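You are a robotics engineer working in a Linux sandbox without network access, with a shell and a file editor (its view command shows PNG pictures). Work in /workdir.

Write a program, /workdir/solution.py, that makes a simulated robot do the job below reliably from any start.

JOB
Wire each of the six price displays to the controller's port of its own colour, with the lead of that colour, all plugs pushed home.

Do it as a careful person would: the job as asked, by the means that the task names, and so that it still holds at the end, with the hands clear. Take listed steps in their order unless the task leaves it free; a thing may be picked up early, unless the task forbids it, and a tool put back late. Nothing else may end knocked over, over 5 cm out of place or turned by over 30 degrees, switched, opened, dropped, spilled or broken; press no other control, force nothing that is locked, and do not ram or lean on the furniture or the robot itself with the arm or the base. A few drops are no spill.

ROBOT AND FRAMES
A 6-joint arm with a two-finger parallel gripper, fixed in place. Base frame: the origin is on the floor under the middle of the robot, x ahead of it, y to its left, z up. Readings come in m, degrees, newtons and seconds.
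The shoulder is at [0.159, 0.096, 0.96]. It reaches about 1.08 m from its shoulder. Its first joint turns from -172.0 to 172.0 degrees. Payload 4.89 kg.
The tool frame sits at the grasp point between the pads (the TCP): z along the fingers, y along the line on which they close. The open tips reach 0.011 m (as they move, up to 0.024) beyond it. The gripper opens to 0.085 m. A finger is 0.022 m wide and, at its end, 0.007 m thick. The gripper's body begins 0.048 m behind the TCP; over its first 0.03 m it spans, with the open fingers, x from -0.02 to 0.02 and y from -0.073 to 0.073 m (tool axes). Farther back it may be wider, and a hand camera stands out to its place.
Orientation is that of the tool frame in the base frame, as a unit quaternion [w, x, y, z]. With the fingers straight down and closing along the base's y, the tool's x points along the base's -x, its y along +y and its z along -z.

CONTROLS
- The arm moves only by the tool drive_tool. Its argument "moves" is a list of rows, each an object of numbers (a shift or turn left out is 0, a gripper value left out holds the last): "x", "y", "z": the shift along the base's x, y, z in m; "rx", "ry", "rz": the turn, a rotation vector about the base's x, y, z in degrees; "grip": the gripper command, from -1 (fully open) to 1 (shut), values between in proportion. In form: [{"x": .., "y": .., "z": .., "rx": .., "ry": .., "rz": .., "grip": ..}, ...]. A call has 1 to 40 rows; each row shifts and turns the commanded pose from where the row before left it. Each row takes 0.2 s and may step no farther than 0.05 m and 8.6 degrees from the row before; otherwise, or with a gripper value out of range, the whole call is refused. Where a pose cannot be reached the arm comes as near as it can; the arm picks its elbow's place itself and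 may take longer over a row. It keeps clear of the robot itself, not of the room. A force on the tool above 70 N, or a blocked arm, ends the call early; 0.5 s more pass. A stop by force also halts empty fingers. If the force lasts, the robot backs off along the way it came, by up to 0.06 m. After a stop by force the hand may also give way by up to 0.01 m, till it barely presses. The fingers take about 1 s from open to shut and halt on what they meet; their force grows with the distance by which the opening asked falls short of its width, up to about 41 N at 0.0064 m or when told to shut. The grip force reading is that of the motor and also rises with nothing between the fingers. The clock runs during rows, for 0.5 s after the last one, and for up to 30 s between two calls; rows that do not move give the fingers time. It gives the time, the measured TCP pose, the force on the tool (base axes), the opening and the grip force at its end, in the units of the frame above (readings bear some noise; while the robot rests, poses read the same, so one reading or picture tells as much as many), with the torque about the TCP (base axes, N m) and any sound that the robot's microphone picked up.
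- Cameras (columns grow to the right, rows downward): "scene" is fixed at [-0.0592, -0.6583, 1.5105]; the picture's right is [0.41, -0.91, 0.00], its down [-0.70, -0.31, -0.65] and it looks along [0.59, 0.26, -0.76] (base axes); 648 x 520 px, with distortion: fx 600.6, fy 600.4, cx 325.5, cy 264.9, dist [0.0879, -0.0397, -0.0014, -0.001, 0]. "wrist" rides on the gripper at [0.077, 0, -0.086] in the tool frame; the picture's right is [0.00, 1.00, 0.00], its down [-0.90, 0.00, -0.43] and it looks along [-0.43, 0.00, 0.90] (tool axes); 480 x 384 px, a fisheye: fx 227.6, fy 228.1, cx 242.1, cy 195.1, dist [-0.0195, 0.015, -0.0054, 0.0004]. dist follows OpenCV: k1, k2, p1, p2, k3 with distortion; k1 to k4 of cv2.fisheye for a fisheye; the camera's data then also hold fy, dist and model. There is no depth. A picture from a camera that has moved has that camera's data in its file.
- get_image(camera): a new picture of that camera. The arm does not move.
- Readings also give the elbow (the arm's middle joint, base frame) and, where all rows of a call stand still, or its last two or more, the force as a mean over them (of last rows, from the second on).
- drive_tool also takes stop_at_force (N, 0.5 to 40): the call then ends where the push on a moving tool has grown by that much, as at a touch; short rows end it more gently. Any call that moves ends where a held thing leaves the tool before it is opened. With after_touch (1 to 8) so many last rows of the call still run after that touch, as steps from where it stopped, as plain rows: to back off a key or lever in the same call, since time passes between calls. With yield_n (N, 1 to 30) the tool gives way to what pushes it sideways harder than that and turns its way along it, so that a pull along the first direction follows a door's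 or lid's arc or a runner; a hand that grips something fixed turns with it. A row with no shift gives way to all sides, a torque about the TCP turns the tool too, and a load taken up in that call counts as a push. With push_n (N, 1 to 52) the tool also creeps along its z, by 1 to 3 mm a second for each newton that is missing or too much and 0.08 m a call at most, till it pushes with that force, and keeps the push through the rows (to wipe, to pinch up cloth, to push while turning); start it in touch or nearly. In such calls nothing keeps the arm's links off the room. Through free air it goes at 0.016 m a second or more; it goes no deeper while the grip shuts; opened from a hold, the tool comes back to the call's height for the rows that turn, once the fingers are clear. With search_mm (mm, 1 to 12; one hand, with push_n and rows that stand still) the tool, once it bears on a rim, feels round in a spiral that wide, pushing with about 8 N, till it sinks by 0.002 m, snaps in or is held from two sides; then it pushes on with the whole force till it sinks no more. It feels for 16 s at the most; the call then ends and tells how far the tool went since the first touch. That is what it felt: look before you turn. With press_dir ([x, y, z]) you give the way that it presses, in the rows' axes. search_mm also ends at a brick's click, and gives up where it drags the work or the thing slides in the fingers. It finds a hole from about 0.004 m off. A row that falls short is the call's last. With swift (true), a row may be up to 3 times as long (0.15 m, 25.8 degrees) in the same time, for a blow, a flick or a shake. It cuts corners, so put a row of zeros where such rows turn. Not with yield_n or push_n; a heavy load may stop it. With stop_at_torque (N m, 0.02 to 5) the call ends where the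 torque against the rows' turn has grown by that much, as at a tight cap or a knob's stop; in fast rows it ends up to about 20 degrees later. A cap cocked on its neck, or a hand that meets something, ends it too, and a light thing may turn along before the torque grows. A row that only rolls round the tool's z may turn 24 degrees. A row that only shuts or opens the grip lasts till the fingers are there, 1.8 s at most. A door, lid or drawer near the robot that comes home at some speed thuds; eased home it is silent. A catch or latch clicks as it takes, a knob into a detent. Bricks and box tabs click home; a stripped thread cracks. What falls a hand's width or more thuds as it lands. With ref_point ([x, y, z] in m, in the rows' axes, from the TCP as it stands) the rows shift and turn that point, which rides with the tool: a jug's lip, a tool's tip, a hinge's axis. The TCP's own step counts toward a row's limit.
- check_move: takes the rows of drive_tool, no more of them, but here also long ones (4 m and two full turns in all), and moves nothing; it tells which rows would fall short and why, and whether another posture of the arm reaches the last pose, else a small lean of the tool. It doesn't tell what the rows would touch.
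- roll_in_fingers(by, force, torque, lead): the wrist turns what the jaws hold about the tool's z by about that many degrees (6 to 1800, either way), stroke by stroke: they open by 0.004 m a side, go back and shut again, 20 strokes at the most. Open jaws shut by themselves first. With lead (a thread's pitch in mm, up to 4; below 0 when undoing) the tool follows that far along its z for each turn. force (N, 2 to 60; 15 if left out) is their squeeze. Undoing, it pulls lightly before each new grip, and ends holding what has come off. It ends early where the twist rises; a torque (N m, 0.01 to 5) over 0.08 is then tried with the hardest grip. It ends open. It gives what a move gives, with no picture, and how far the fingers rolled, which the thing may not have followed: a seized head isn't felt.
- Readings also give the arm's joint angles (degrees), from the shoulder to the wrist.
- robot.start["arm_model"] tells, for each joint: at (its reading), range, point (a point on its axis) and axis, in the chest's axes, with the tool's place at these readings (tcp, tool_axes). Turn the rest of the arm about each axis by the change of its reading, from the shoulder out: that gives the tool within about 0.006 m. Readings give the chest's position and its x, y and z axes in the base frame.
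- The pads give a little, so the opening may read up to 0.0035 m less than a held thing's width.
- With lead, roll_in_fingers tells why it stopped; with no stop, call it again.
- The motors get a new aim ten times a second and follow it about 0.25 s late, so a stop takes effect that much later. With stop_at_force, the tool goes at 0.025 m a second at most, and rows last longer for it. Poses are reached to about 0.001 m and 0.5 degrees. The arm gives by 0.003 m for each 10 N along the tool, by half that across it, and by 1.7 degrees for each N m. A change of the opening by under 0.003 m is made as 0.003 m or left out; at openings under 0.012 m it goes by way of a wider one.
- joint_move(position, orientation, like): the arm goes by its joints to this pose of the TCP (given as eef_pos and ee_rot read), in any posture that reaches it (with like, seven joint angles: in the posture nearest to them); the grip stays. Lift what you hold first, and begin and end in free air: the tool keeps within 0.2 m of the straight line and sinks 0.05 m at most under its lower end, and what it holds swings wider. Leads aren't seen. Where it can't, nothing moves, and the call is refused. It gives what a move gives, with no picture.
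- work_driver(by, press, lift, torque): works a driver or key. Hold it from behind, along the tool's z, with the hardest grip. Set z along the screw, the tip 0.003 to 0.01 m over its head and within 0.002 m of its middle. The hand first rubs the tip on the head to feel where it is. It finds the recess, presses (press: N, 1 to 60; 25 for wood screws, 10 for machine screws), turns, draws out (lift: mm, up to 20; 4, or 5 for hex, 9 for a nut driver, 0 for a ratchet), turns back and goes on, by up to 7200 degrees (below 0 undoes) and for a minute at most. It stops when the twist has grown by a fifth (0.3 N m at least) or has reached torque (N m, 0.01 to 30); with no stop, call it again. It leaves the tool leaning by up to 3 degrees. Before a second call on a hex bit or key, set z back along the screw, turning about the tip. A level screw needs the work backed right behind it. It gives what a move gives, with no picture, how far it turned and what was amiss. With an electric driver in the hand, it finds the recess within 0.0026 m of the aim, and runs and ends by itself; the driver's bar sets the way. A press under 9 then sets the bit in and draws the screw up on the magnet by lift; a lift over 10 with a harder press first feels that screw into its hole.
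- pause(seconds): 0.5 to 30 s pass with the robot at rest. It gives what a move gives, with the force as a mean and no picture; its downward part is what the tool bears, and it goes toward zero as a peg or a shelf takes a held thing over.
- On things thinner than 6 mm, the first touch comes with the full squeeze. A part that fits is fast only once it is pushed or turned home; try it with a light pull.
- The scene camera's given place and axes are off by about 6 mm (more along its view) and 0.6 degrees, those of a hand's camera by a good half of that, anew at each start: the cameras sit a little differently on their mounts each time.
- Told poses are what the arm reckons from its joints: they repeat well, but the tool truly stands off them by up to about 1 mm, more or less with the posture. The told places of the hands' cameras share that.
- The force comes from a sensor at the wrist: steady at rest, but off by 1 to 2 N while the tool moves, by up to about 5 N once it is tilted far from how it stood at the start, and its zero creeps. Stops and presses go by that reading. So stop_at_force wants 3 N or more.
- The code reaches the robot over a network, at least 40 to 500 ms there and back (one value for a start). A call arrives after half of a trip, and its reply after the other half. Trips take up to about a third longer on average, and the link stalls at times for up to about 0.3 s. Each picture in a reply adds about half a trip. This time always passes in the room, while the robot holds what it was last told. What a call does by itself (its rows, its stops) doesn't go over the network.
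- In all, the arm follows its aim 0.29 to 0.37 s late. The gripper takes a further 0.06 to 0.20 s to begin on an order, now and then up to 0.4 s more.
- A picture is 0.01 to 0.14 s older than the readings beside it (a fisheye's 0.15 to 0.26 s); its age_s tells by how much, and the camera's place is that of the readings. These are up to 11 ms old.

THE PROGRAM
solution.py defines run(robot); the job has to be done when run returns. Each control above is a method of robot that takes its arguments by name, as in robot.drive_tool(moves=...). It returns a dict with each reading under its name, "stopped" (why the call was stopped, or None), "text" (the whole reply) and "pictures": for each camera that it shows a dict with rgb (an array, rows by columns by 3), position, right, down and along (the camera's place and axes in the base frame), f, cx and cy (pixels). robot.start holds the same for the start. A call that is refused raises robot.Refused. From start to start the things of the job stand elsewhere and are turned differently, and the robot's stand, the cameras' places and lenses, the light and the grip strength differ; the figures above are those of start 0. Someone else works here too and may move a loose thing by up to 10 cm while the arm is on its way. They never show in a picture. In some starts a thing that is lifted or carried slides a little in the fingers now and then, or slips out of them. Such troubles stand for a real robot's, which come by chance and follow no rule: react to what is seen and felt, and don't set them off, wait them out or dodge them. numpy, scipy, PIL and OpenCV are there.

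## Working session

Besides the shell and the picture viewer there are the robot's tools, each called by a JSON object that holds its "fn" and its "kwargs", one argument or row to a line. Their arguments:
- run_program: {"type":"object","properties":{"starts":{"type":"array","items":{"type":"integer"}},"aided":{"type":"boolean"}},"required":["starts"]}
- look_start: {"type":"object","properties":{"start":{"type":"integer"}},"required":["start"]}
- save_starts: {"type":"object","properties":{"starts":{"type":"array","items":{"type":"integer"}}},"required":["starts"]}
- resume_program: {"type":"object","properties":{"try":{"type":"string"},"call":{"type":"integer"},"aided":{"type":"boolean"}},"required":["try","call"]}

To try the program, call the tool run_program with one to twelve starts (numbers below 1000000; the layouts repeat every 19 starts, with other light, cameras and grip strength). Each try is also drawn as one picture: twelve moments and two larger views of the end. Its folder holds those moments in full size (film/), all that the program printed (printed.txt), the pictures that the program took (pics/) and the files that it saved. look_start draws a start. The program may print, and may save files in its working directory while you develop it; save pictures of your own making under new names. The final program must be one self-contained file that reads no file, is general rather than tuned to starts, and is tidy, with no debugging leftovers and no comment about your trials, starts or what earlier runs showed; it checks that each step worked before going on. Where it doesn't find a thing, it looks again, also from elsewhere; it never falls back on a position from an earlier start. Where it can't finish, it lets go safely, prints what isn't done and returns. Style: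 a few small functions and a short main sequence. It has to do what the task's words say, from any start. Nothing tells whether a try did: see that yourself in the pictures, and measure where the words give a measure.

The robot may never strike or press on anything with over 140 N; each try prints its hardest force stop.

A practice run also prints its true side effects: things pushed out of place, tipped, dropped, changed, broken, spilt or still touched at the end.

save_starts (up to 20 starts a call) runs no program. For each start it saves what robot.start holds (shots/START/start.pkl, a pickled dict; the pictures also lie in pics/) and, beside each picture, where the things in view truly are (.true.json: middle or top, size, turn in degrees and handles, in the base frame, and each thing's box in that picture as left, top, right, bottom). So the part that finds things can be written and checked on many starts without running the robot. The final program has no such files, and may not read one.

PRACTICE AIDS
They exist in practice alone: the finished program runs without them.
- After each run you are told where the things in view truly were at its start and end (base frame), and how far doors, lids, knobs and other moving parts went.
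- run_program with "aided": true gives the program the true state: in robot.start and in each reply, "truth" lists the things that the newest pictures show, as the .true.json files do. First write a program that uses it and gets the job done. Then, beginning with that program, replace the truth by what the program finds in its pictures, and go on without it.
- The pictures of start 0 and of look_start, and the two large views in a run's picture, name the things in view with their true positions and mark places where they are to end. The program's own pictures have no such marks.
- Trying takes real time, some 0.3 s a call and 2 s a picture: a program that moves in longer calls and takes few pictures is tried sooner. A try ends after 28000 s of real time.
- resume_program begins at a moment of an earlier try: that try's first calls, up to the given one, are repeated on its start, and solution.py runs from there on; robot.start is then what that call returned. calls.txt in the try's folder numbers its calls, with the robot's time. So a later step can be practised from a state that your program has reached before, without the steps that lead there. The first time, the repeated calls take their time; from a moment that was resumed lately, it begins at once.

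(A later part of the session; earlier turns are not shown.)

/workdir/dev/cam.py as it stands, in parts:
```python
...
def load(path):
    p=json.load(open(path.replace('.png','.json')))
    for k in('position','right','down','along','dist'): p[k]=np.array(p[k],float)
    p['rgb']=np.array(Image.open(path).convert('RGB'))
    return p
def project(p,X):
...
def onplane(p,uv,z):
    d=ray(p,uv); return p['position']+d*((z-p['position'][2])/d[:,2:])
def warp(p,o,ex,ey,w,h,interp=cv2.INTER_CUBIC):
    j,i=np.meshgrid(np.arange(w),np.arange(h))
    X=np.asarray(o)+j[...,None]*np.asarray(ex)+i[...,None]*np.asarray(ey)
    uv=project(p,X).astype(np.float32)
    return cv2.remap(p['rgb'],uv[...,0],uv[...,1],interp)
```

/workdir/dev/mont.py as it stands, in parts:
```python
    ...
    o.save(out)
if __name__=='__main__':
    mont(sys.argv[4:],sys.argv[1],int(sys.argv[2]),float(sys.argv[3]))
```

View /workdir/v/a.png

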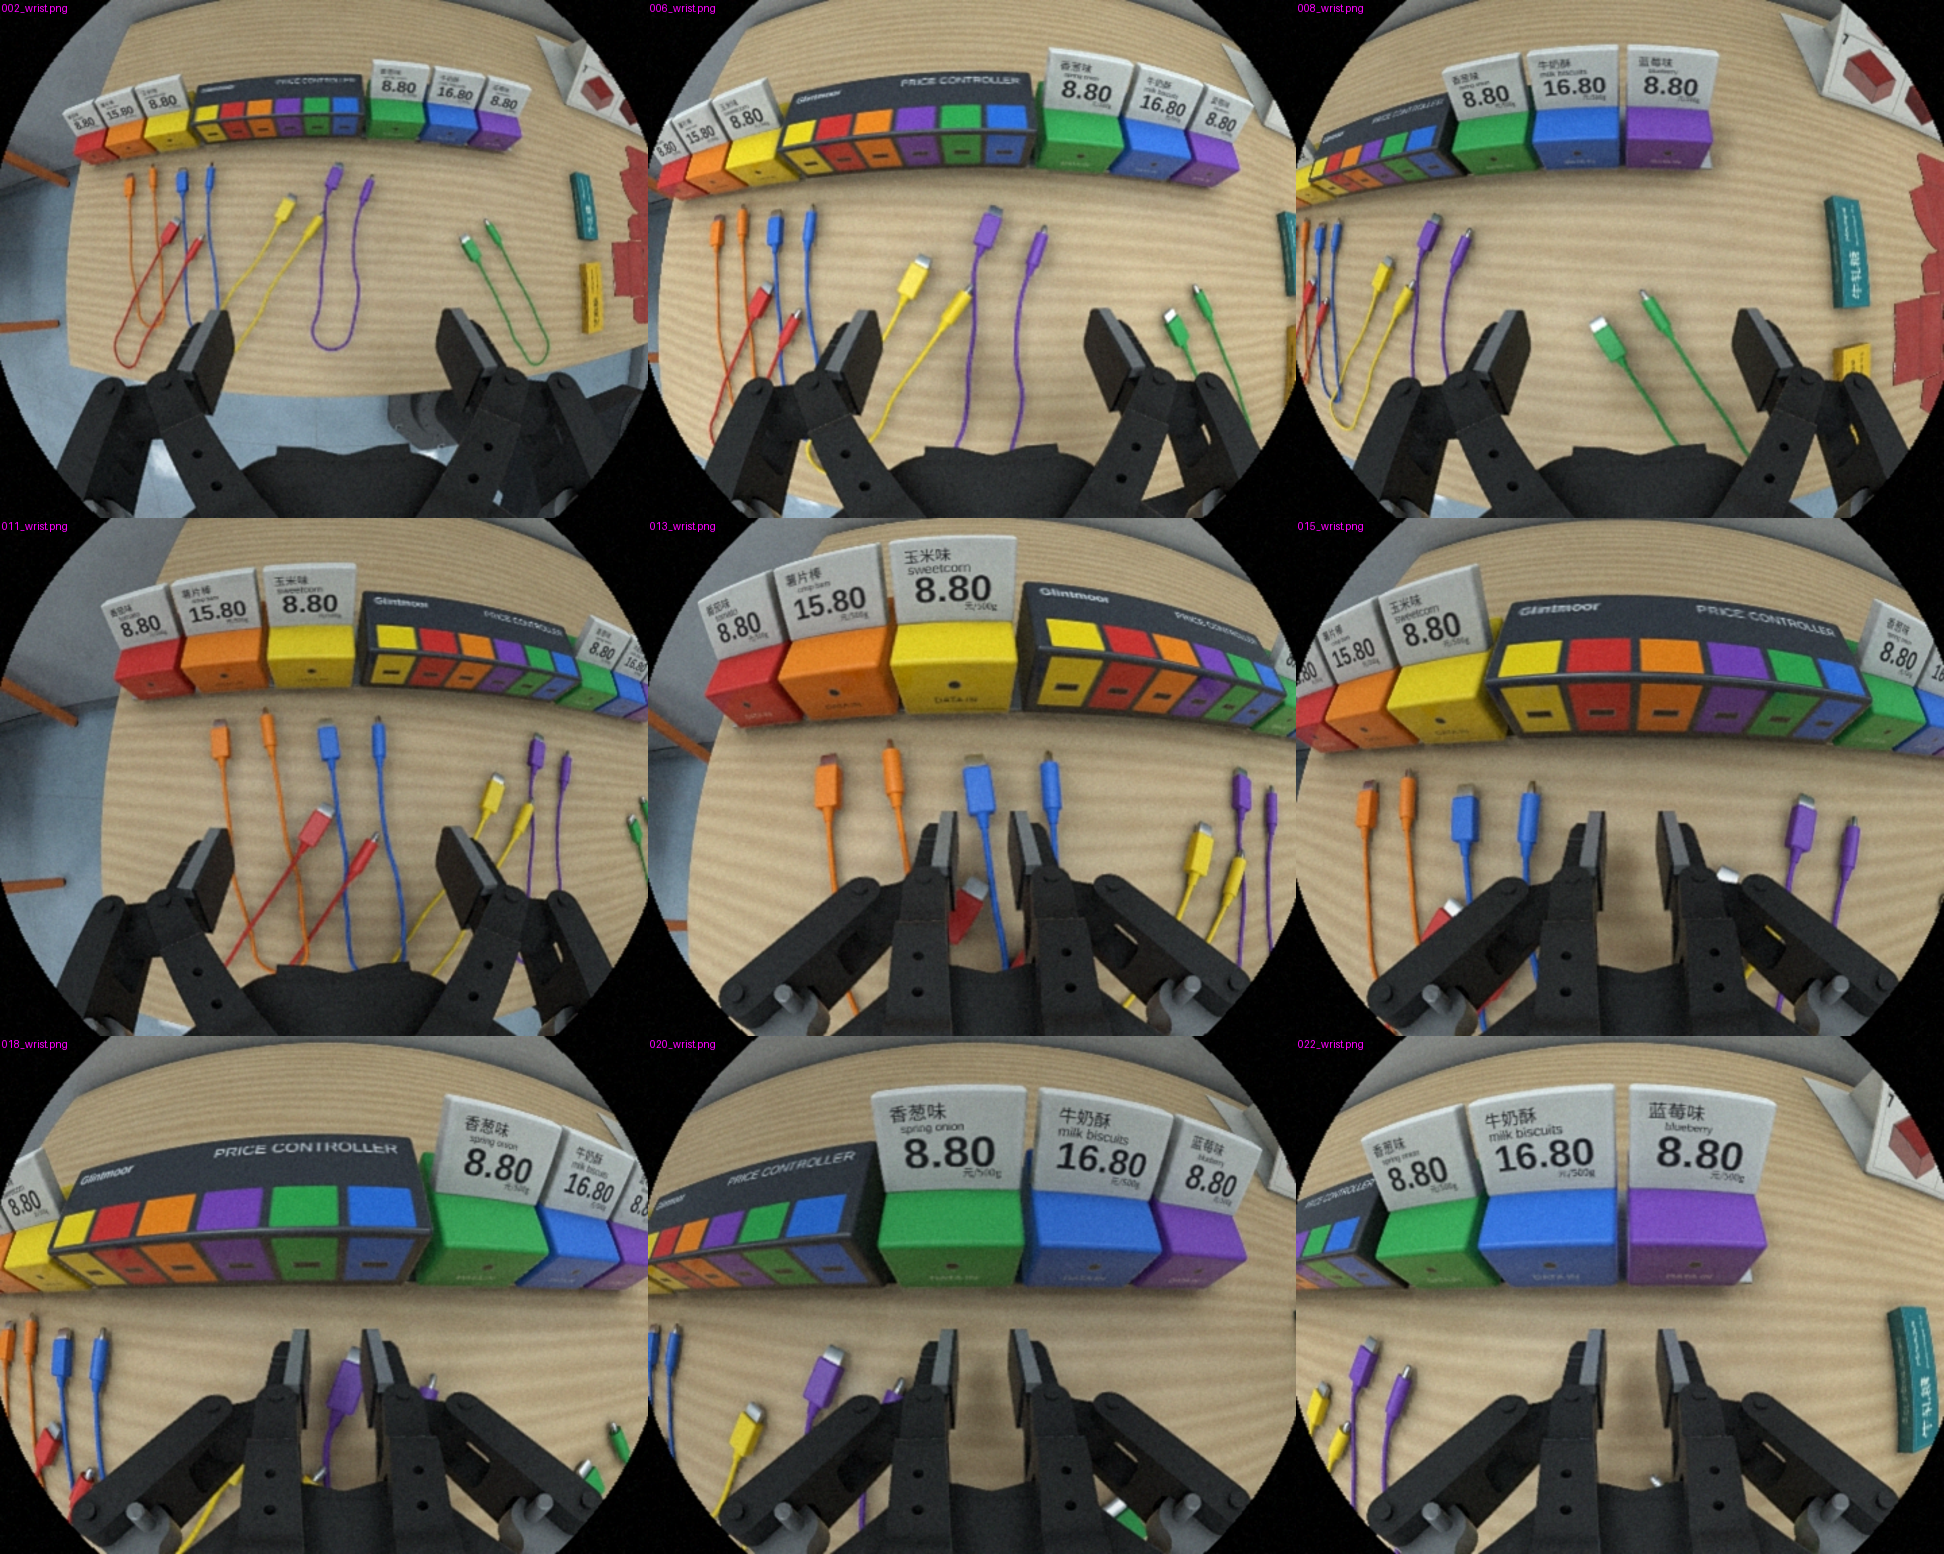

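```bash
cd /workdir; python3 -c "
import sys; sys.path.insert(0,'dev')
from cam import *
R='runs/003_start0/pics/'
ims=[]
for n in ['006','011','013','015','018','020','022','030']:
    p=load(R+n+'_wrist.png')
    ims.append(warp(p,[0.88,-0.637,0.81],[-0.0004,0,0],[0,0,-0.0004],1800,200))
Image.fromarray(np.vstack(ims)).save('v/a.png')
Image.open(R+'030_wrist.png').crop((80,100,400,300)).resize((1600,1000),Image.BICUBIC).save('v/b.png')
"
```

```text
(no output)
```

View /workdir/v/a.png

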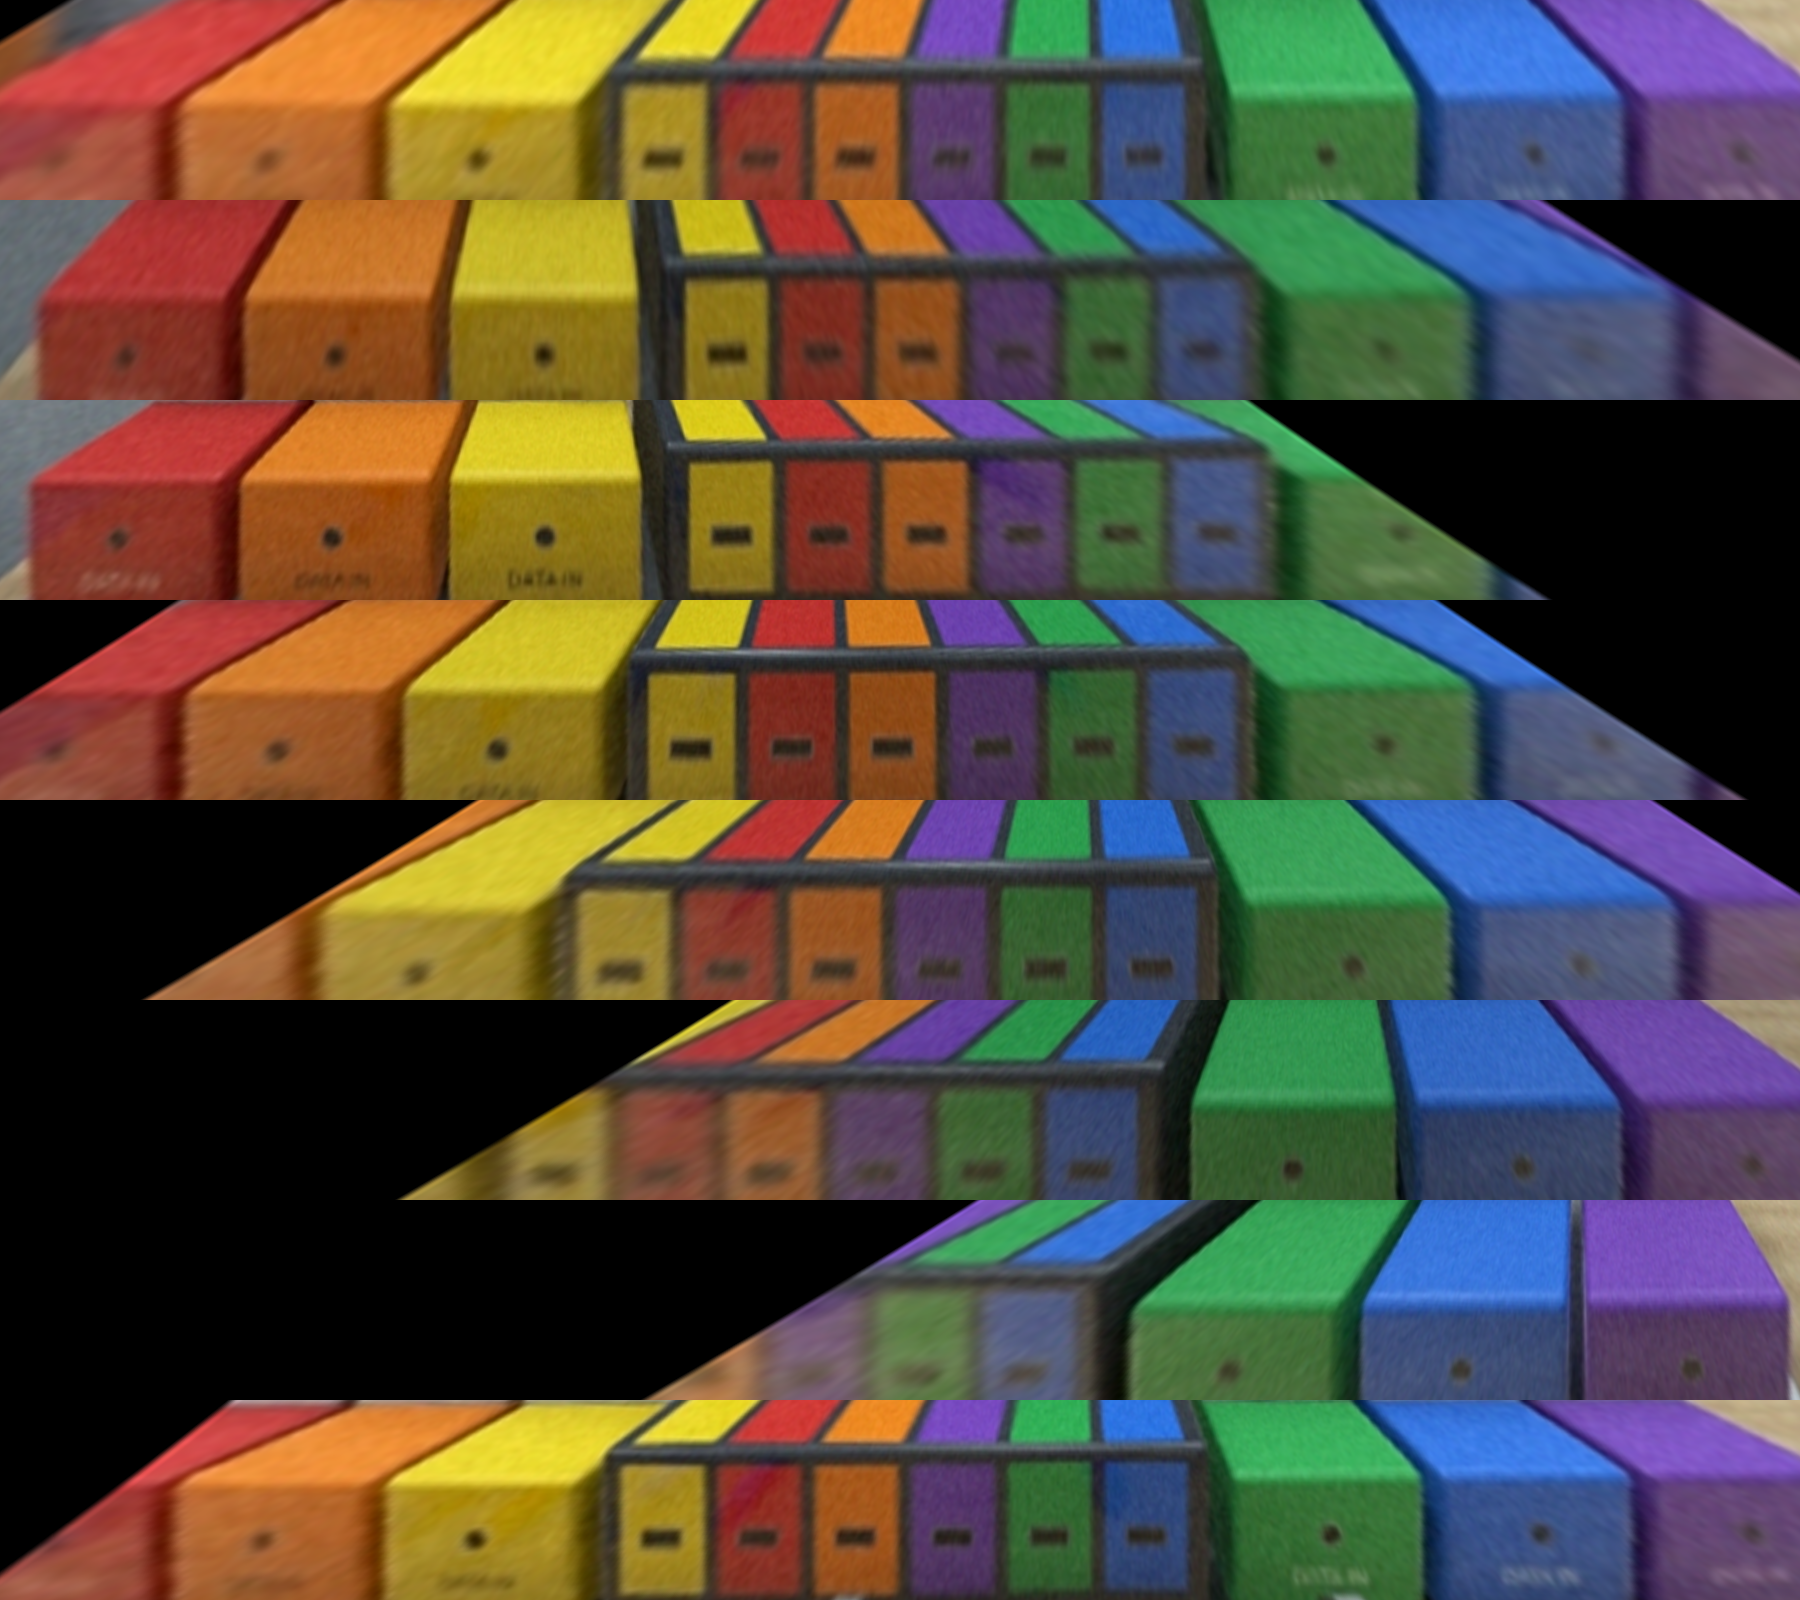

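View /workdir/v/b.png

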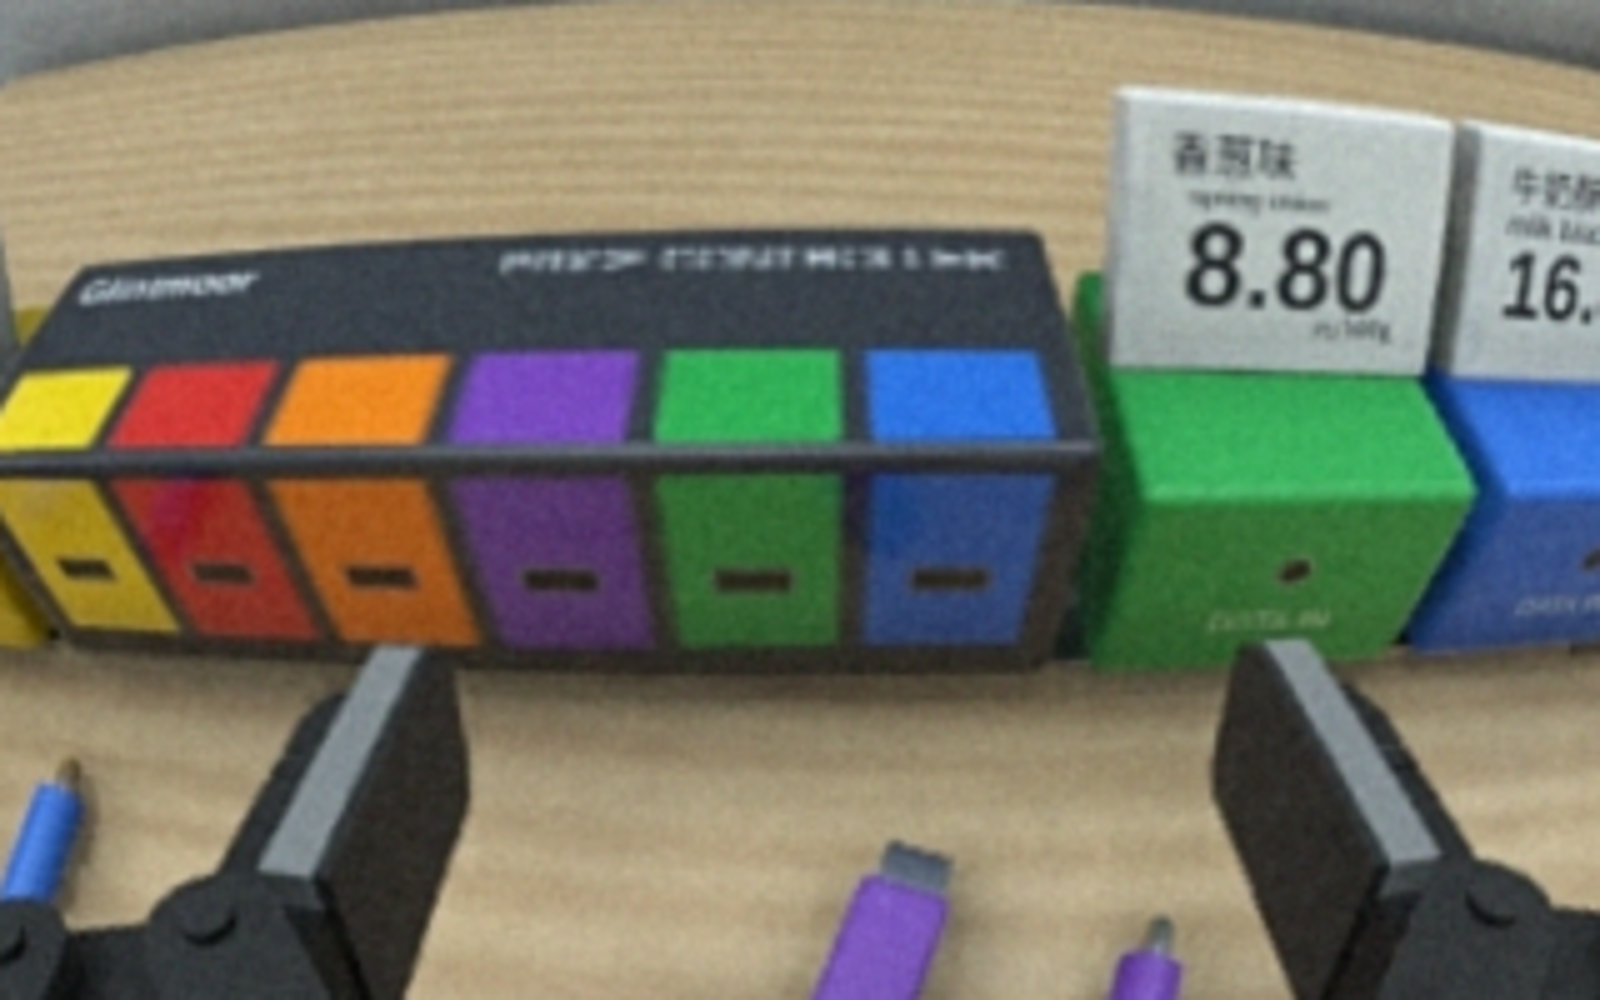

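```bash
cd /workdir; cat > dev/tri.py <<'EOF'
import sys; sys.path.insert(0,'dev')
from cam import *
np.set_printoptions(precision=4,suppress=True)
R='runs/003_start0/pics/'
names=['006','011','013','015','018','020','022','030']
P=[load(R+n+'_wrist.png') for n in names]
obs={0:{1:(125,356),2:(118,539)},
1:{0:(267,160),1:(335,355),2:(332,538),3:(278,750),7:(263,1540)},
2:{0:(478,159),1:(544,354),2:(545,537),3:(497,749),4:(417,973),7:(476,1539)},
3:{0:(663,158),1:(727,353),2:(731,535),3:(691,748),4:(620,972),5:(553,1172),7:(660,1537)},
5:{0:(856,157),1:(918,353),2:(927,534),3:(892,747),4:(833,970),5:(771,1171),7:(855,1537)},
8:{0:(1144,155),1:(1202,351),2:(1217,533),3:(1193,746),4:(1152,968),5:(1090,1169),6:(1023,1373),7:(1146,1535)},
9:{0:(1326,155),3:(1385,745),4:(1352,966),5:(1293,1169),6:(1229,1371),7:(1331,1534)},
10:{0:(1534,155),4:(1581,965),5:(1523,1167),6:(1461,1369),7:(1541,1533)},
11:{0:(1742,154),5:(1753,1165),6:(1692,1368),7:(1752,1532)}}
out=[]
for k,o in obs.items():
    A=np.zeros((3,3));b=np.zeros(3);L=[]
    for i,(u,v) in o.items():
        X=np.array([0.88-0.0004*u,-0.637,0.81-0.0004*(v-200*i)]); c=P[i]['position']; d=X-c; d/=np.linalg.norm(d)
        M=np.eye(3)-np.outer(d,d);A+=M;b+=M@c;L.append((M,c))
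    X=np.linalg.solve(A,b); print(k,X,np.array([np.linalg.norm(M@(X-c))*1000 for M,c in L])); out.append(X)
EOF
python3 dev/tri.py
```

```text
0 [ 0.8105 -0.6217  0.774 ] [0.1669 0.1669]
1 [ 0.7347 -0.6204  0.7757] [0.4572 0.4498 0.5006 0.4681 0.7906]
2 [ 0.6606 -0.6205  0.7757] [0.4221 0.4704 0.5415 0.4349 0.3282 0.6093]
3 [ 0.5955 -0.6204  0.7763] [0.6095 0.5212 0.6554 0.5826 0.3965 0.3619 0.6016]
5 [ 0.5274 -0.6207  0.7761] [0.4569 0.5652 0.8173 0.4637 0.3009 0.273  0.544 ]
8 [ 0.4254 -0.6208  0.7763] [0.2307 1.0044 0.7783 0.442  0.3219 0.157  0.9658 0.614 ]
9 [ 0.3604 -0.6206  0.7766] [0.7494 0.6438 0.3023 0.2729 0.5124 0.745 ]
10 [ 0.2865 -0.6205  0.7768] [1.084  0.3492 0.2848 0.2696 0.9153]
11 [ 0.2128 -0.6203  0.7775] [1.3837 0.4541 0.295  0.9903]
```

```bash
cd /workdir; cat > dev/colstat.py <<'EOF'
import sys; sys.path.insert(0,'dev')
from cam import *
np.set_printoptions(precision=2,suppress=True,linewidth=200)
for i in range(19):
    p=load(f'shots/{i}/pics/000_scene.png'); d=json.load(open(f'shots/{i}/pics/000_scene.true.json'))
    hsv=cv2.cvtColor(cv2.GaussianBlur(p['rgb'],(0,0),0.8).astype(np.float32)/255,cv2.COLOR_RGB2HSV)
    s=f'{i:2d} '
    cs=[]
    for t in d['things']:
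        if 'flat' in t['name']:
            l,tp,r,b=t['box']; c=hsv[tp:b+1,l:r+1].reshape(-1,3); c=c[np.argsort(-c[:,1])[:len(c)//4]]
            h=np.median((c[:,0]+30)%360-30)
            s+=f"{t['name'][0]} {h:4.0f} {np.median(c[:,1]):.2f} {np.median(c[:,2]):.2f} | "; cs.append(t['centre'])
    u,v=project(p,np.mean(cs,0)).astype(int); c=hsv[max(v-40,0):v+40,max(u-40,0):u+40].reshape(-1,3)
    print(s,np.median(c,0))
EOF
python3 dev/colstat.py; python3 - <<'EOF'
import sys; sys.path.insert(0,'/workdir/dev')
from cam import *
R='/workdir/runs/003_start0/pics/'
ims=[]
for n in ['013','015','018','030']:
    p=load(R+n+'_wrist.png')
    ims.append(warp(p,[0.5105+0.2,-0.6205,0.81],[-0.00025,0,0],[0,0,-0.00025],1600,300))
for n in ['011','018']:
    p=load(R+n+'_wrist.png')
    ims.append(warp(p,[0.5105+0.2,-0.6205-0.075,0.802],[-0.00025,0,0],[0,0.00025,0],1600,340))
im=np.vstack(ims)
for x in range(0,1600,40): im[::4,x]=255 if x%200==0 else im[::4,x]
for k in range(4):
    for y in range(0,300,40): im[k*300+y,::8]=255
Image.fromarray(im).save('/workdir/v/a.png')
EOF
```

```text
 0 r    2 0.67 0.65 | o   26 0.79 0.62 | y   52 0.74 0.78 | g  137 0.59 0.57 | b  219 0.70 0.69 |  [40.85  0.29  0.62]
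 1 r    4 0.80 0.53 | o   24 0.89 0.60 | y   47 0.84 0.52 | g  129 0.60 0.37 | b  219 0.69 0.53 |  [37.09  0.31  0.69]
 2 r    7 0.59 0.66 | o   26 0.69 0.78 | y   51 0.70 0.86 | g  131 0.53 0.62 | b  218 0.58 0.76 |  [39.6   0.32  0.66]
 3 r    4 0.79 0.47 | o   25 0.83 0.58 | y   48 0.87 0.55 | g  136 0.65 0.58 | b  220 0.71 0.58 |  [38.49  0.32  0.61]
 4 r    4 0.78 0.55 | o   25 0.88 0.64 | y   47 0.89 0.57 | g  132 0.65 0.38 | b  220 0.72 0.59 |  [34.43  0.37  0.63]
 5 r    3 0.71 0.51 | o   26 0.78 0.64 | y   50 0.72 0.67 | g  136 0.51 0.57 | b  220 0.69 0.62 |  [37.02  0.31  0.57]
 6 r    4 0.65 0.74 | o   25 0.73 0.73 | y   49 0.74 0.87 | g  132 0.55 0.62 | b  220 0.62 0.69 |  [37.89  0.35  0.7 ]
 7 r    5 0.71 0.46 | o   26 0.80 0.59 | y   55 0.72 0.84 | g  137 0.62 0.63 | b  219 0.68 0.68 |  [44.    0.26  0.67]
 8 r    3 0.77 0.46 | o   25 0.89 0.57 | y   46 0.88 0.53 | g  131 0.62 0.36 | b  220 0.75 0.50 |  [35.09  0.36  0.48]
 9 r   -4 0.53 0.59 | o   24 0.62 0.63 | y   55 0.69 0.62 | g  142 0.57 0.50 | b  221 0.69 0.67 |  [42.22  0.21  0.49]
10 r    2 0.69 0.65 | o   25 0.77 0.78 | y   49 0.80 0.76 | g  131 0.62 0.48 | b  219 0.68 0.65 |  [36.43  0.35  0.6 ]
11 r    3 0.60 0.75 | o   25 0.71 0.78 | y   50 0.72 0.76 | g  136 0.54 0.62 | b  220 0.62 0.77 |  [35.36  0.29  0.71]
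12 r    4 0.72 0.51 | o   27 0.78 0.65 | y   52 0.79 0.59 | g  136 0.58 0.62 | b  218 0.71 0.69 |  [46.53  0.29  0.67]
13 r    2 0.72 0.75 | o   26 0.77 0.89 | y   50 0.77 0.82 | g  134 0.59 0.58 | b  219 0.70 0.74 |  [37.14  0.31  0.67]
14 r    2 0.71 0.67 | o   25 0.75 0.79 | y   51 0.79 0.78 | g  135 0.61 0.41 | b  219 0.73 0.67 |  [37.65  0.32  0.57]
15 r    1 0.69 0.79 | o   28 0.79 0.95 | y   53 0.80 0.94 | g  137 0.61 0.67 | b  219 0.75 0.95 |  [40.    0.27  0.78]
16 r    0 0.71 0.78 | o   26 0.81 0.85 | y   52 0.82 0.89 | g  138 0.62 0.57 | b  219 0.76 0.83 |  [34.44  0.29  0.66]
17 r    2 0.71 0.65 | o   25 0.77 0.74 | y   48 0.77 0.58 | g  130 0.56 0.38 | b  220 0.69 0.63 |  [37.96  0.32  0.58]
18 r    1 0.70 0.62 | o   30 0.83 0.86 | y   56 0.80 0.84 | g  140 0.64 0.58 | b  219 0.77 0.83 |  [42.86  0.23  0.64]
```

View /workdir/v/a.png

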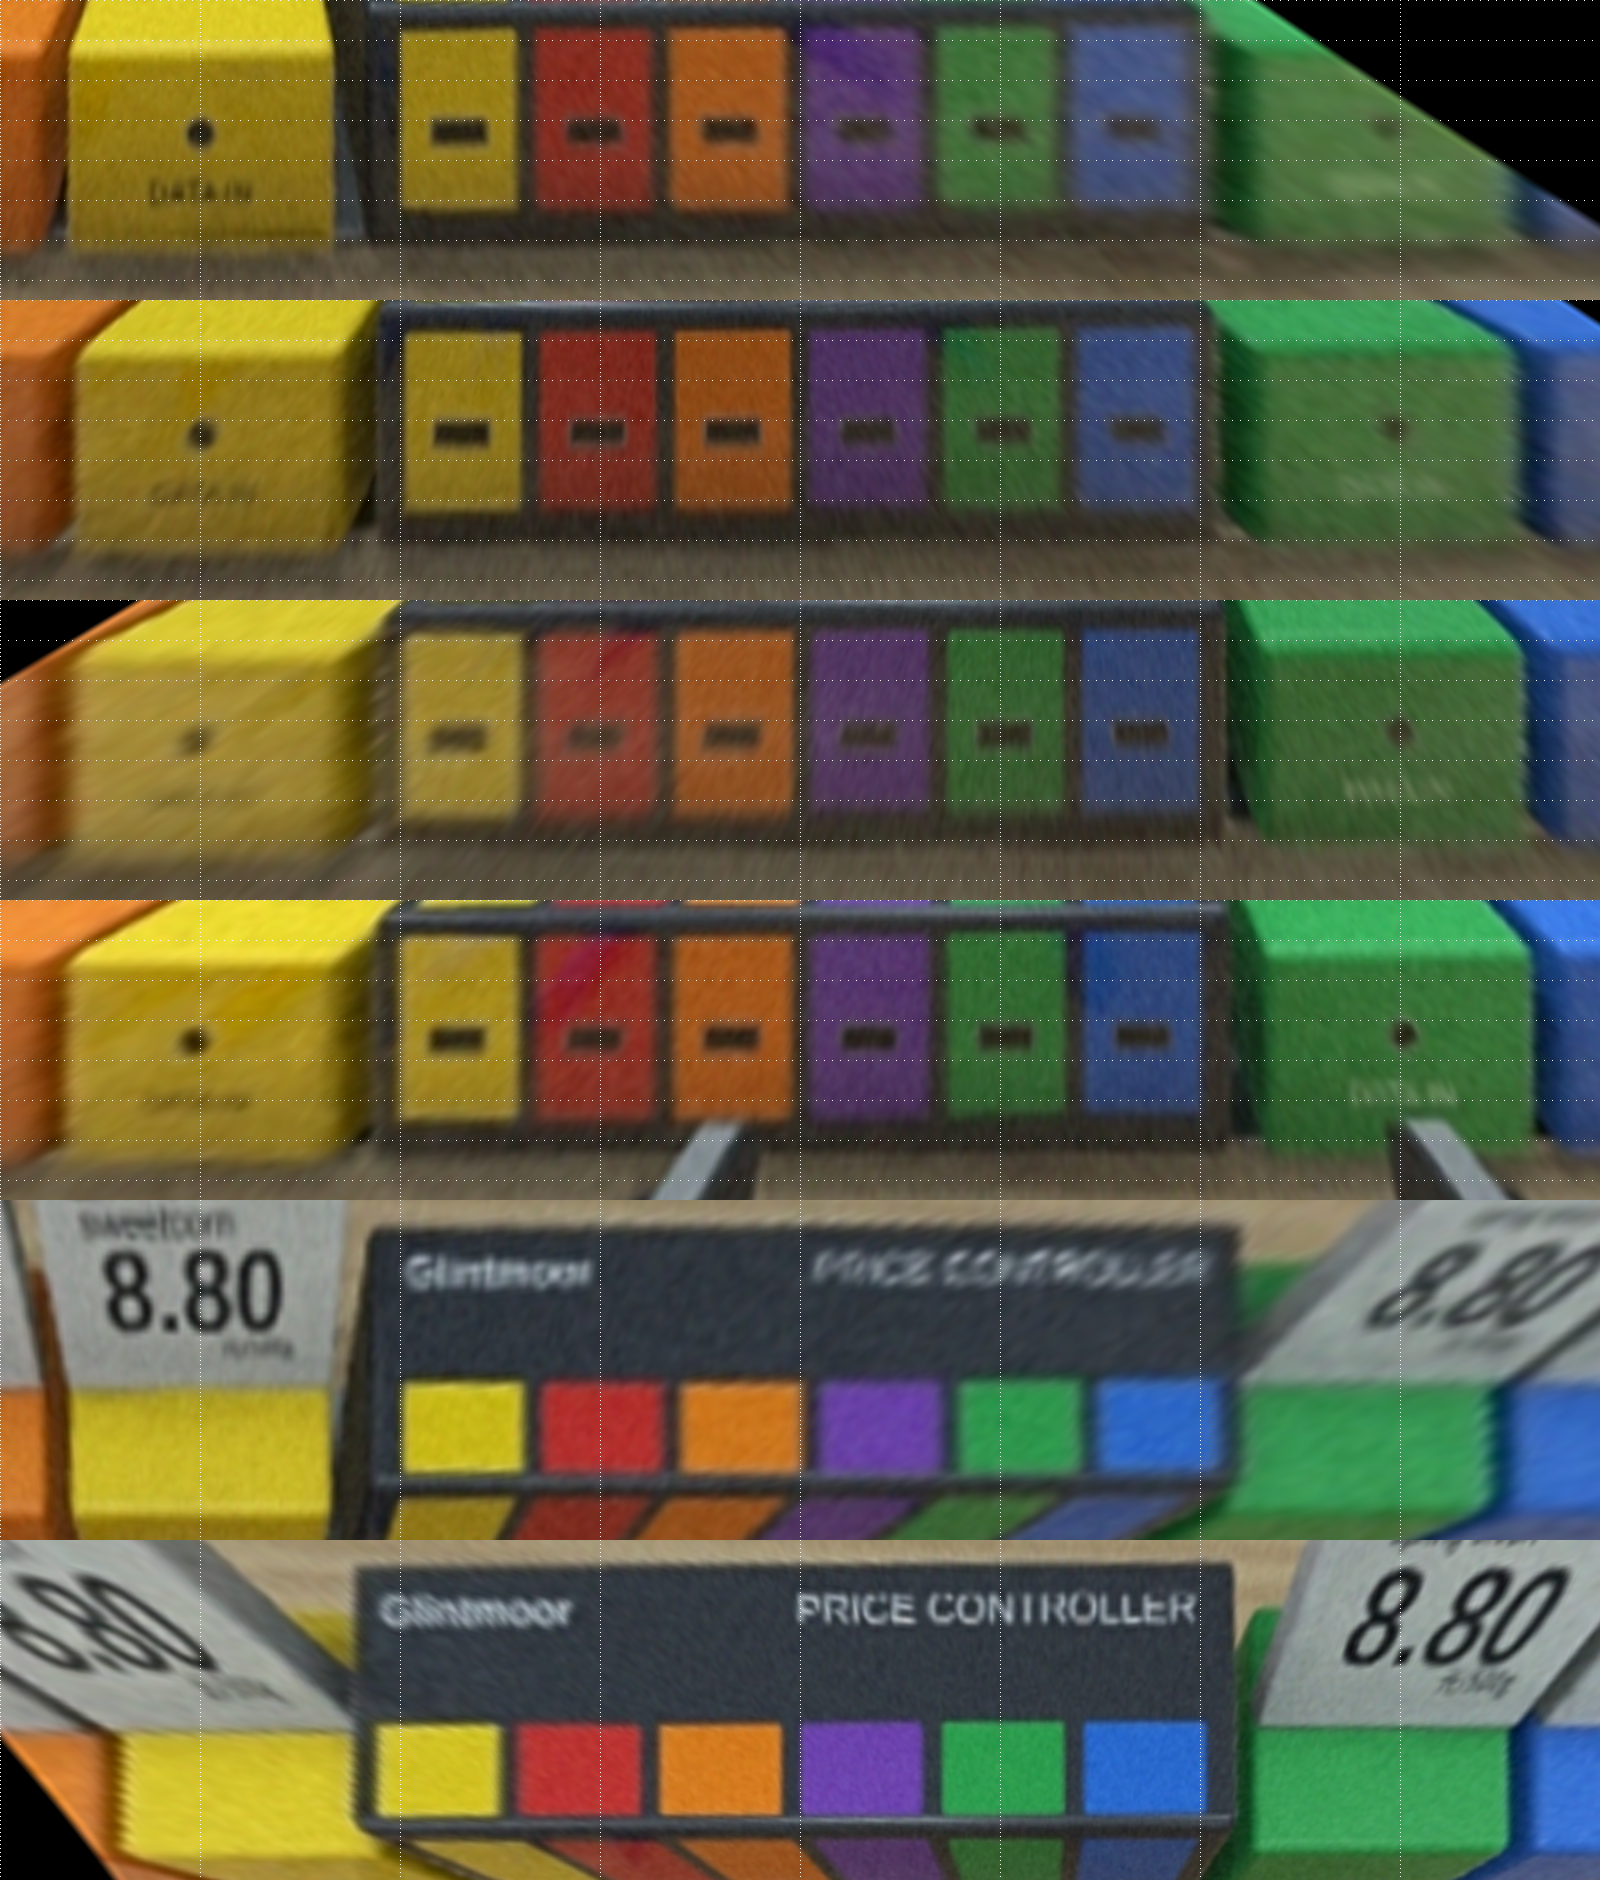

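```bash
cd /workdir; cat > dev/coarse.py <<'EOF'
import sys,time; sys.path.insert(0,'dev')
from cam import *
HUES=dict(red=2,orange=26,yellow=51,green=135,blue=219,purple=272)
DISP=np.array([-.298,-.224,-.150,.150,.224,.298]); PORT=(np.arange(6)-2.5)*.034
def labels(rgb):
    hsv=cv2.cvtColor(cv2.GaussianBlur(rgb,(0,0),0.8).astype(np.float32)/255,cv2.COLOR_RGB2HSV)
    d=np.abs((hsv[...,:1]-np.array(list(HUES.values()))+180)%360-180)
    lab=d.argmin(-1)
    ok=(d.min(-1)<22)&(hsv[...,1]>np.array([.45,.55,.52,.35,.45,.3])[lab])&(hsv[...,2]>.15)
    return np.where(ok,lab,-1)
def find(p,z0=0.776):
    lab=labels(p['rgb']); H,W=lab.shape
    on=np.stack([cv2.GaussianBlur((lab==k).astype(np.float32),(0,0),1.5) for k in range(6)],-1)
    # sample points: (along rail, behind face, above sockets)
    pts=[[(u+a,b,c) for a in(-.02,.02) for b,c in((.015,.02),(0,-.005))] for u in DISP]+[[(u+a,b,c) for a in(-.006,.006) for b,c in((.014,.03),(0,.01))] for u in PORT]
    pts=np.array(pts)
    def score(C):
        f=np.stack([np.cos(C[:,2]),np.sin(C[:,2]),0*C[:,2]],1); r=np.stack([f[:,1],-f[:,0],f[:,2]],1)
        X=np.c_[C[:,:2],C[:,3]][:,None,None]+pts[None,...,:1]*r[:,None,None]+pts[None,...,1:2]*f[:,None,None]+pts[None,...,2:]*[0,0,1]
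        uv=np.rint(project(p,X)).astype(int); ins=(uv[...,0]>=0)&(uv[...,0]<W)&(uv[...,1]>=0)&(uv[...,1]<H)
        s=(on[uv[...,1].clip(0,H-1),uv[...,0].clip(0,W-1)]*ins[...,None]).mean(2)
        return s[:,:6].max(1).sum(1)+s[:,6:].max(1).sum(1)
    # seeds: thick blobs
    blobs=[]
    for k in range(6):
        m=cv2.morphologyEx((lab==k).astype(np.uint8),cv2.MORPH_OPEN,np.ones((5,5),np.uint8))
        n,_,st,c=cv2.connectedComponentsWithStats(m)
        for j in 1+np.argsort(-st[1:,4])[:4]:
            X=onplane(p,c[j],z0+.015)[0]
            if np.hypot(*X[:2])<1.3: blobs.append(X[:2])
    C=[]
    for a in blobs:
        for b in blobs:
            L=np.linalg.norm(b-a)
            if L<.12: continue
            r=(b-a)/L; f=np.array([-r[1],r[0]])
            if f@a<0: continue
            for u in DISP:
                if np.abs(np.r_[DISP,PORT]-u-L).min()<.015: C.append([*(a-u*r-.01*f),np.arctan2(f[1],f[0]),z0])
    C=np.array(C); C=C[np.argsort(-score(C))[:20]]
    rng=np.random.default_rng(0)
    for s in(1,1,.5,.5,.25,.25):
        C=np.r_[C,np.repeat(C,30,0)+rng.normal(size=(30*len(C),4))*[.01,.01,.03,0]*s]
        C=C[np.argsort(-score(C))[:20]]
    return C[0],score(C[:1])[0]
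if __name__=='__main__':
    out=[]
    for i in range(19):
        p=load(f'shots/{i}/pics/000_scene.png'); t=time.time()
        c,s=find(p); print(i,np.round(c[:2],3),round(np.degrees(c[2]),1),round(s,1),round(time.time()-t,2)); out.append(c)
    np.save('dev/rails.npy',out)
EOF
python3 dev/coarse.py
cat > dev/kin.py <<'EOF'
import numpy as np, pickle
from scipy.spatial.transform import Rotation as Rot
def hand(heading,pitch,roll=0):
    # camera behind
    h,p=np.radians(heading),np.radians(pitch)
    f=np.array([np.cos(h),np.sin(h),0]); up=np.array([0,0,1.])
    z=f*np.sin(p)-up*np.cos(p); x=-f*np.cos(p)-up*np.sin(p)
    return Rot.from_rotvec(f*np.radians(roll)).as_matrix()@np.c_[x,np.cross(z,x),z]
def stretch(p,R):
    # distance shoulder - joint 4 (max 0.817), height of joint 4, joint 6 angle
    w=np.array(p)-0.242*R[:,2]-[0.06,0,0.96]
    a=np.arctan2(w[1],w[0])-np.arcsin(0.1333/np.hypot(*w[:2]))
    n=np.array([-np.sin(a),np.cos(a),0]); rad=np.array([np.cos(a),np.sin(a),0])
    k=np.cross(n,R[:,2]); k/=np.linalg.norm(k)
    if k@rad>0: k=-k
    j4=w+0.1*k
    return np.hypot(j4@rad,j4[2]),j4[2]+0.96,np.degrees(np.arctan2(k@R[:,1],k@R[:,0]))
if __name__=='__main__':
    import json
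    rails=np.load('dev/rails.npy')
    print(stretch([0.405,-0.1627,1.0783],hand(0,0)), 2*0.41*np.cos(np.radians(114.5/2)))
    for i in range(19):
        c=rails[i]; f=np.array([np.cos(c[2]),np.sin(c[2]),0]); r=np.array([f[1],-f[0],0]); h=np.degrees(c[2])
        o=np.array([c[0],c[1],0.795])
        s=f'{i:2d} '
        for u in(-.298,-.224,-.085):
            s+=' | '+' '.join(f'{stretch(o+u*r-0.025*f,hand(h,pp,ro))[0]:.2f}' for pp,ro in((0,0),(15,0),(25,0),(15,25)))
        th=json.load(open(f'shots/{i}/pics/000_scene.true.json'))['things']
        s+=' || '
        for n in('orange flat plug','red flat plug'):
            t=[t for t in th if t['name']==n][0]
            s+=' | '+' '.join(f"{stretch(np.array(t['centre'])+[0,0,.02],hand(t['yaw']+90,pp))[0]:.2f}" for pp in(0,15,25))
        print(s)
EOF
python3 dev/kin.py
```

```text
0 [ 0.532 -0.641] -90.4 10.9 0.12
1 [ 0.462 -0.626] -89.8 10.5 0.09
2 [0.528 0.565] -0.1 10.5 0.09
3 [0.796 0.106] -0.8 10.2 0.09
4 [ 0.463 -0.543] -91.9 11.7 0.09
5 [ 0.531 -0.624] -89.6 10.3 0.08
6 [ 0.363 -0.674] -90.7 11.0 0.08
7 [ 0.475 -0.672] -91.2 9.4 0.08
8 [ 0.482 -0.542] -87.8 10.8 0.09
9 [ 0.362 -0.575] -90.0 10.9 0.09
10 [0.516 0.493] -0.0 11.0 0.09
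11 [ 0.389 -0.711] -45.3 11.3 0.08
12 [ 0.425 -0.688] -89.9 9.7 0.08
13 [ 0.41  -0.593] -89.8 12.0 0.09
14 [ 0.479 -0.627] -88.4 12.0 0.09
15 [ 0.467 -0.621] -89.3 12.0 0.09
16 [ 0.367 -0.555] -89.3 12.0 0.08
17 [ 0.449 -0.634] -88.9 10.2 0.08
18 [ 0.463 -0.622] -90.3 12.0 0.08
(np.float64(0.44279289667626404), np.float64(1.3203), np.float64(45.702913550200584)) 0.443599066521755
 0  | 0.88 0.84 0.82 0.77 | 0.82 0.78 0.76 0.72 | 0.72 0.68 0.65 0.62 ||  | 0.78 0.74 0.71 | 0.67 0.66 0.66
 1  | 0.82 0.78 0.75 0.71 | 0.76 0.72 0.69 0.65 | 0.67 0.62 0.59 0.56 ||  | 0.60 0.57 0.55 | 0.71 0.66 0.63
 2  | 0.86 0.84 0.82 0.76 | 0.80 0.77 0.75 0.69 | 0.68 0.64 0.63 0.57 ||  | 0.76 0.78 0.79 | 0.68 0.68 0.69
 3  | 0.71 0.66 0.63 0.61 | 0.68 0.62 0.59 0.58 | 0.63 0.57 0.53 0.54 ||  | 0.65 0.59 0.56 | 0.65 0.59 0.55
 4  | 0.77 0.74 0.72 0.66 | 0.71 0.67 0.65 0.60 | 0.61 0.56 0.54 0.50 ||  | 0.74 0.69 0.66 | 0.67 0.61 0.58
 5  | 0.87 0.83 0.81 0.76 | 0.81 0.77 0.75 0.70 | 0.71 0.66 0.64 0.60 ||  | 0.79 0.76 0.74 | 0.77 0.74 0.72
 6  | 0.78 0.74 0.71 0.67 | 0.73 0.68 0.66 0.63 | 0.65 0.60 0.57 0.55 ||  | 0.73 0.71 0.70 | 0.67 0.66 0.65
 7  | 0.86 0.82 0.80 0.75 | 0.81 0.76 0.74 0.70 | 0.71 0.66 0.64 0.61 ||  | 0.85 0.81 0.79 | 0.71 0.65 0.62
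 8  | 0.77 0.73 0.71 0.66 | 0.71 0.67 0.65 0.60 | 0.61 0.57 0.54 0.50 ||  | 0.72 0.69 0.67 | 0.63 0.62 0.62
 9  | 0.71 0.67 0.64 0.60 | 0.65 0.61 0.58 0.54 | 0.56 0.51 0.48 0.46 ||  | 0.63 0.59 0.56 | 0.51 0.47 0.44
10  | 0.79 0.77 0.75 0.68 | 0.73 0.70 0.68 0.62 | 0.61 0.58 0.56 0.50 ||  | 0.70 0.67 0.66 | 0.68 0.66 0.65
11  | 0.60 0.54 0.50 0.54 | 0.60 0.54 0.50 0.55 | 0.63 0.56 0.53 0.60 ||  | 0.56 0.50 0.46 | 0.49 0.43 0.39
12  | 0.83 0.79 0.76 0.72 | 0.78 0.73 0.71 0.67 | 0.69 0.64 0.61 0.59 ||  | 0.77 0.74 0.72 | 0.71 0.66 0.64
13  | 0.75 0.71 0.69 0.64 | 0.70 0.66 0.63 0.59 | 0.61 0.56 0.53 0.50 ||  | 0.70 0.65 0.62 | 0.66 0.60 0.58
14  | 0.82 0.78 0.76 0.72 | 0.77 0.73 0.70 0.66 | 0.68 0.63 0.60 0.57 ||  | 0.76 0.72 0.69 | 0.70 0.65 0.62
15  | 0.82 0.77 0.75 0.71 | 0.76 0.72 0.69 0.65 | 0.67 0.62 0.59 0.56 ||  | 0.79 0.74 0.70 | 0.68 0.62 0.59
16  | 0.70 0.65 0.63 0.58 | 0.64 0.60 0.57 0.53 | 0.55 0.50 0.47 0.44 ||  | 0.64 0.63 0.63 | 0.57 0.54 0.52
17  | 0.81 0.77 0.74 0.70 | 0.75 0.71 0.69 0.65 | 0.66 0.61 0.59 0.56 ||  | 0.76 0.72 0.70 | 0.69 0.68 0.67
18  | 0.82 0.78 0.75 0.71 | 0.76 0.72 0.69 0.65 | 0.66 0.62 0.59 0.56 ||  | 0.70 0.67 0.65 | 0.68 0.66 0.66
```

```bash
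cd /workdir; python3 - <<'EOF'
import sys; sys.path.insert(0,'/workdir/dev')
from cam import *
R='/workdir/runs/003_start0/pics/'
ims=[]
for n,c in [('013',(0.63,-0.565)),('015',(0.63,-0.565)),('008',(0.245,-0.48)),('015',(0.43,-0.555))]:
    p=load(R+n+'_wrist.png')
    im=warp(p,[c[0]+0.045,c[1]-0.04,0.748],[-0.0001,0,0],[0,0.0001,0],900,800)
    for x in range(0,900,100): im[::6,x]=255
    for y in range(0,800,100): im[y,::6]=255
    ims.append(im)
Image.fromarray(np.vstack([np.hstack(ims[:2]),np.hstack(ims[2:])])).save('/workdir/v/a.png')
EOF
```

```text
(no output)
```

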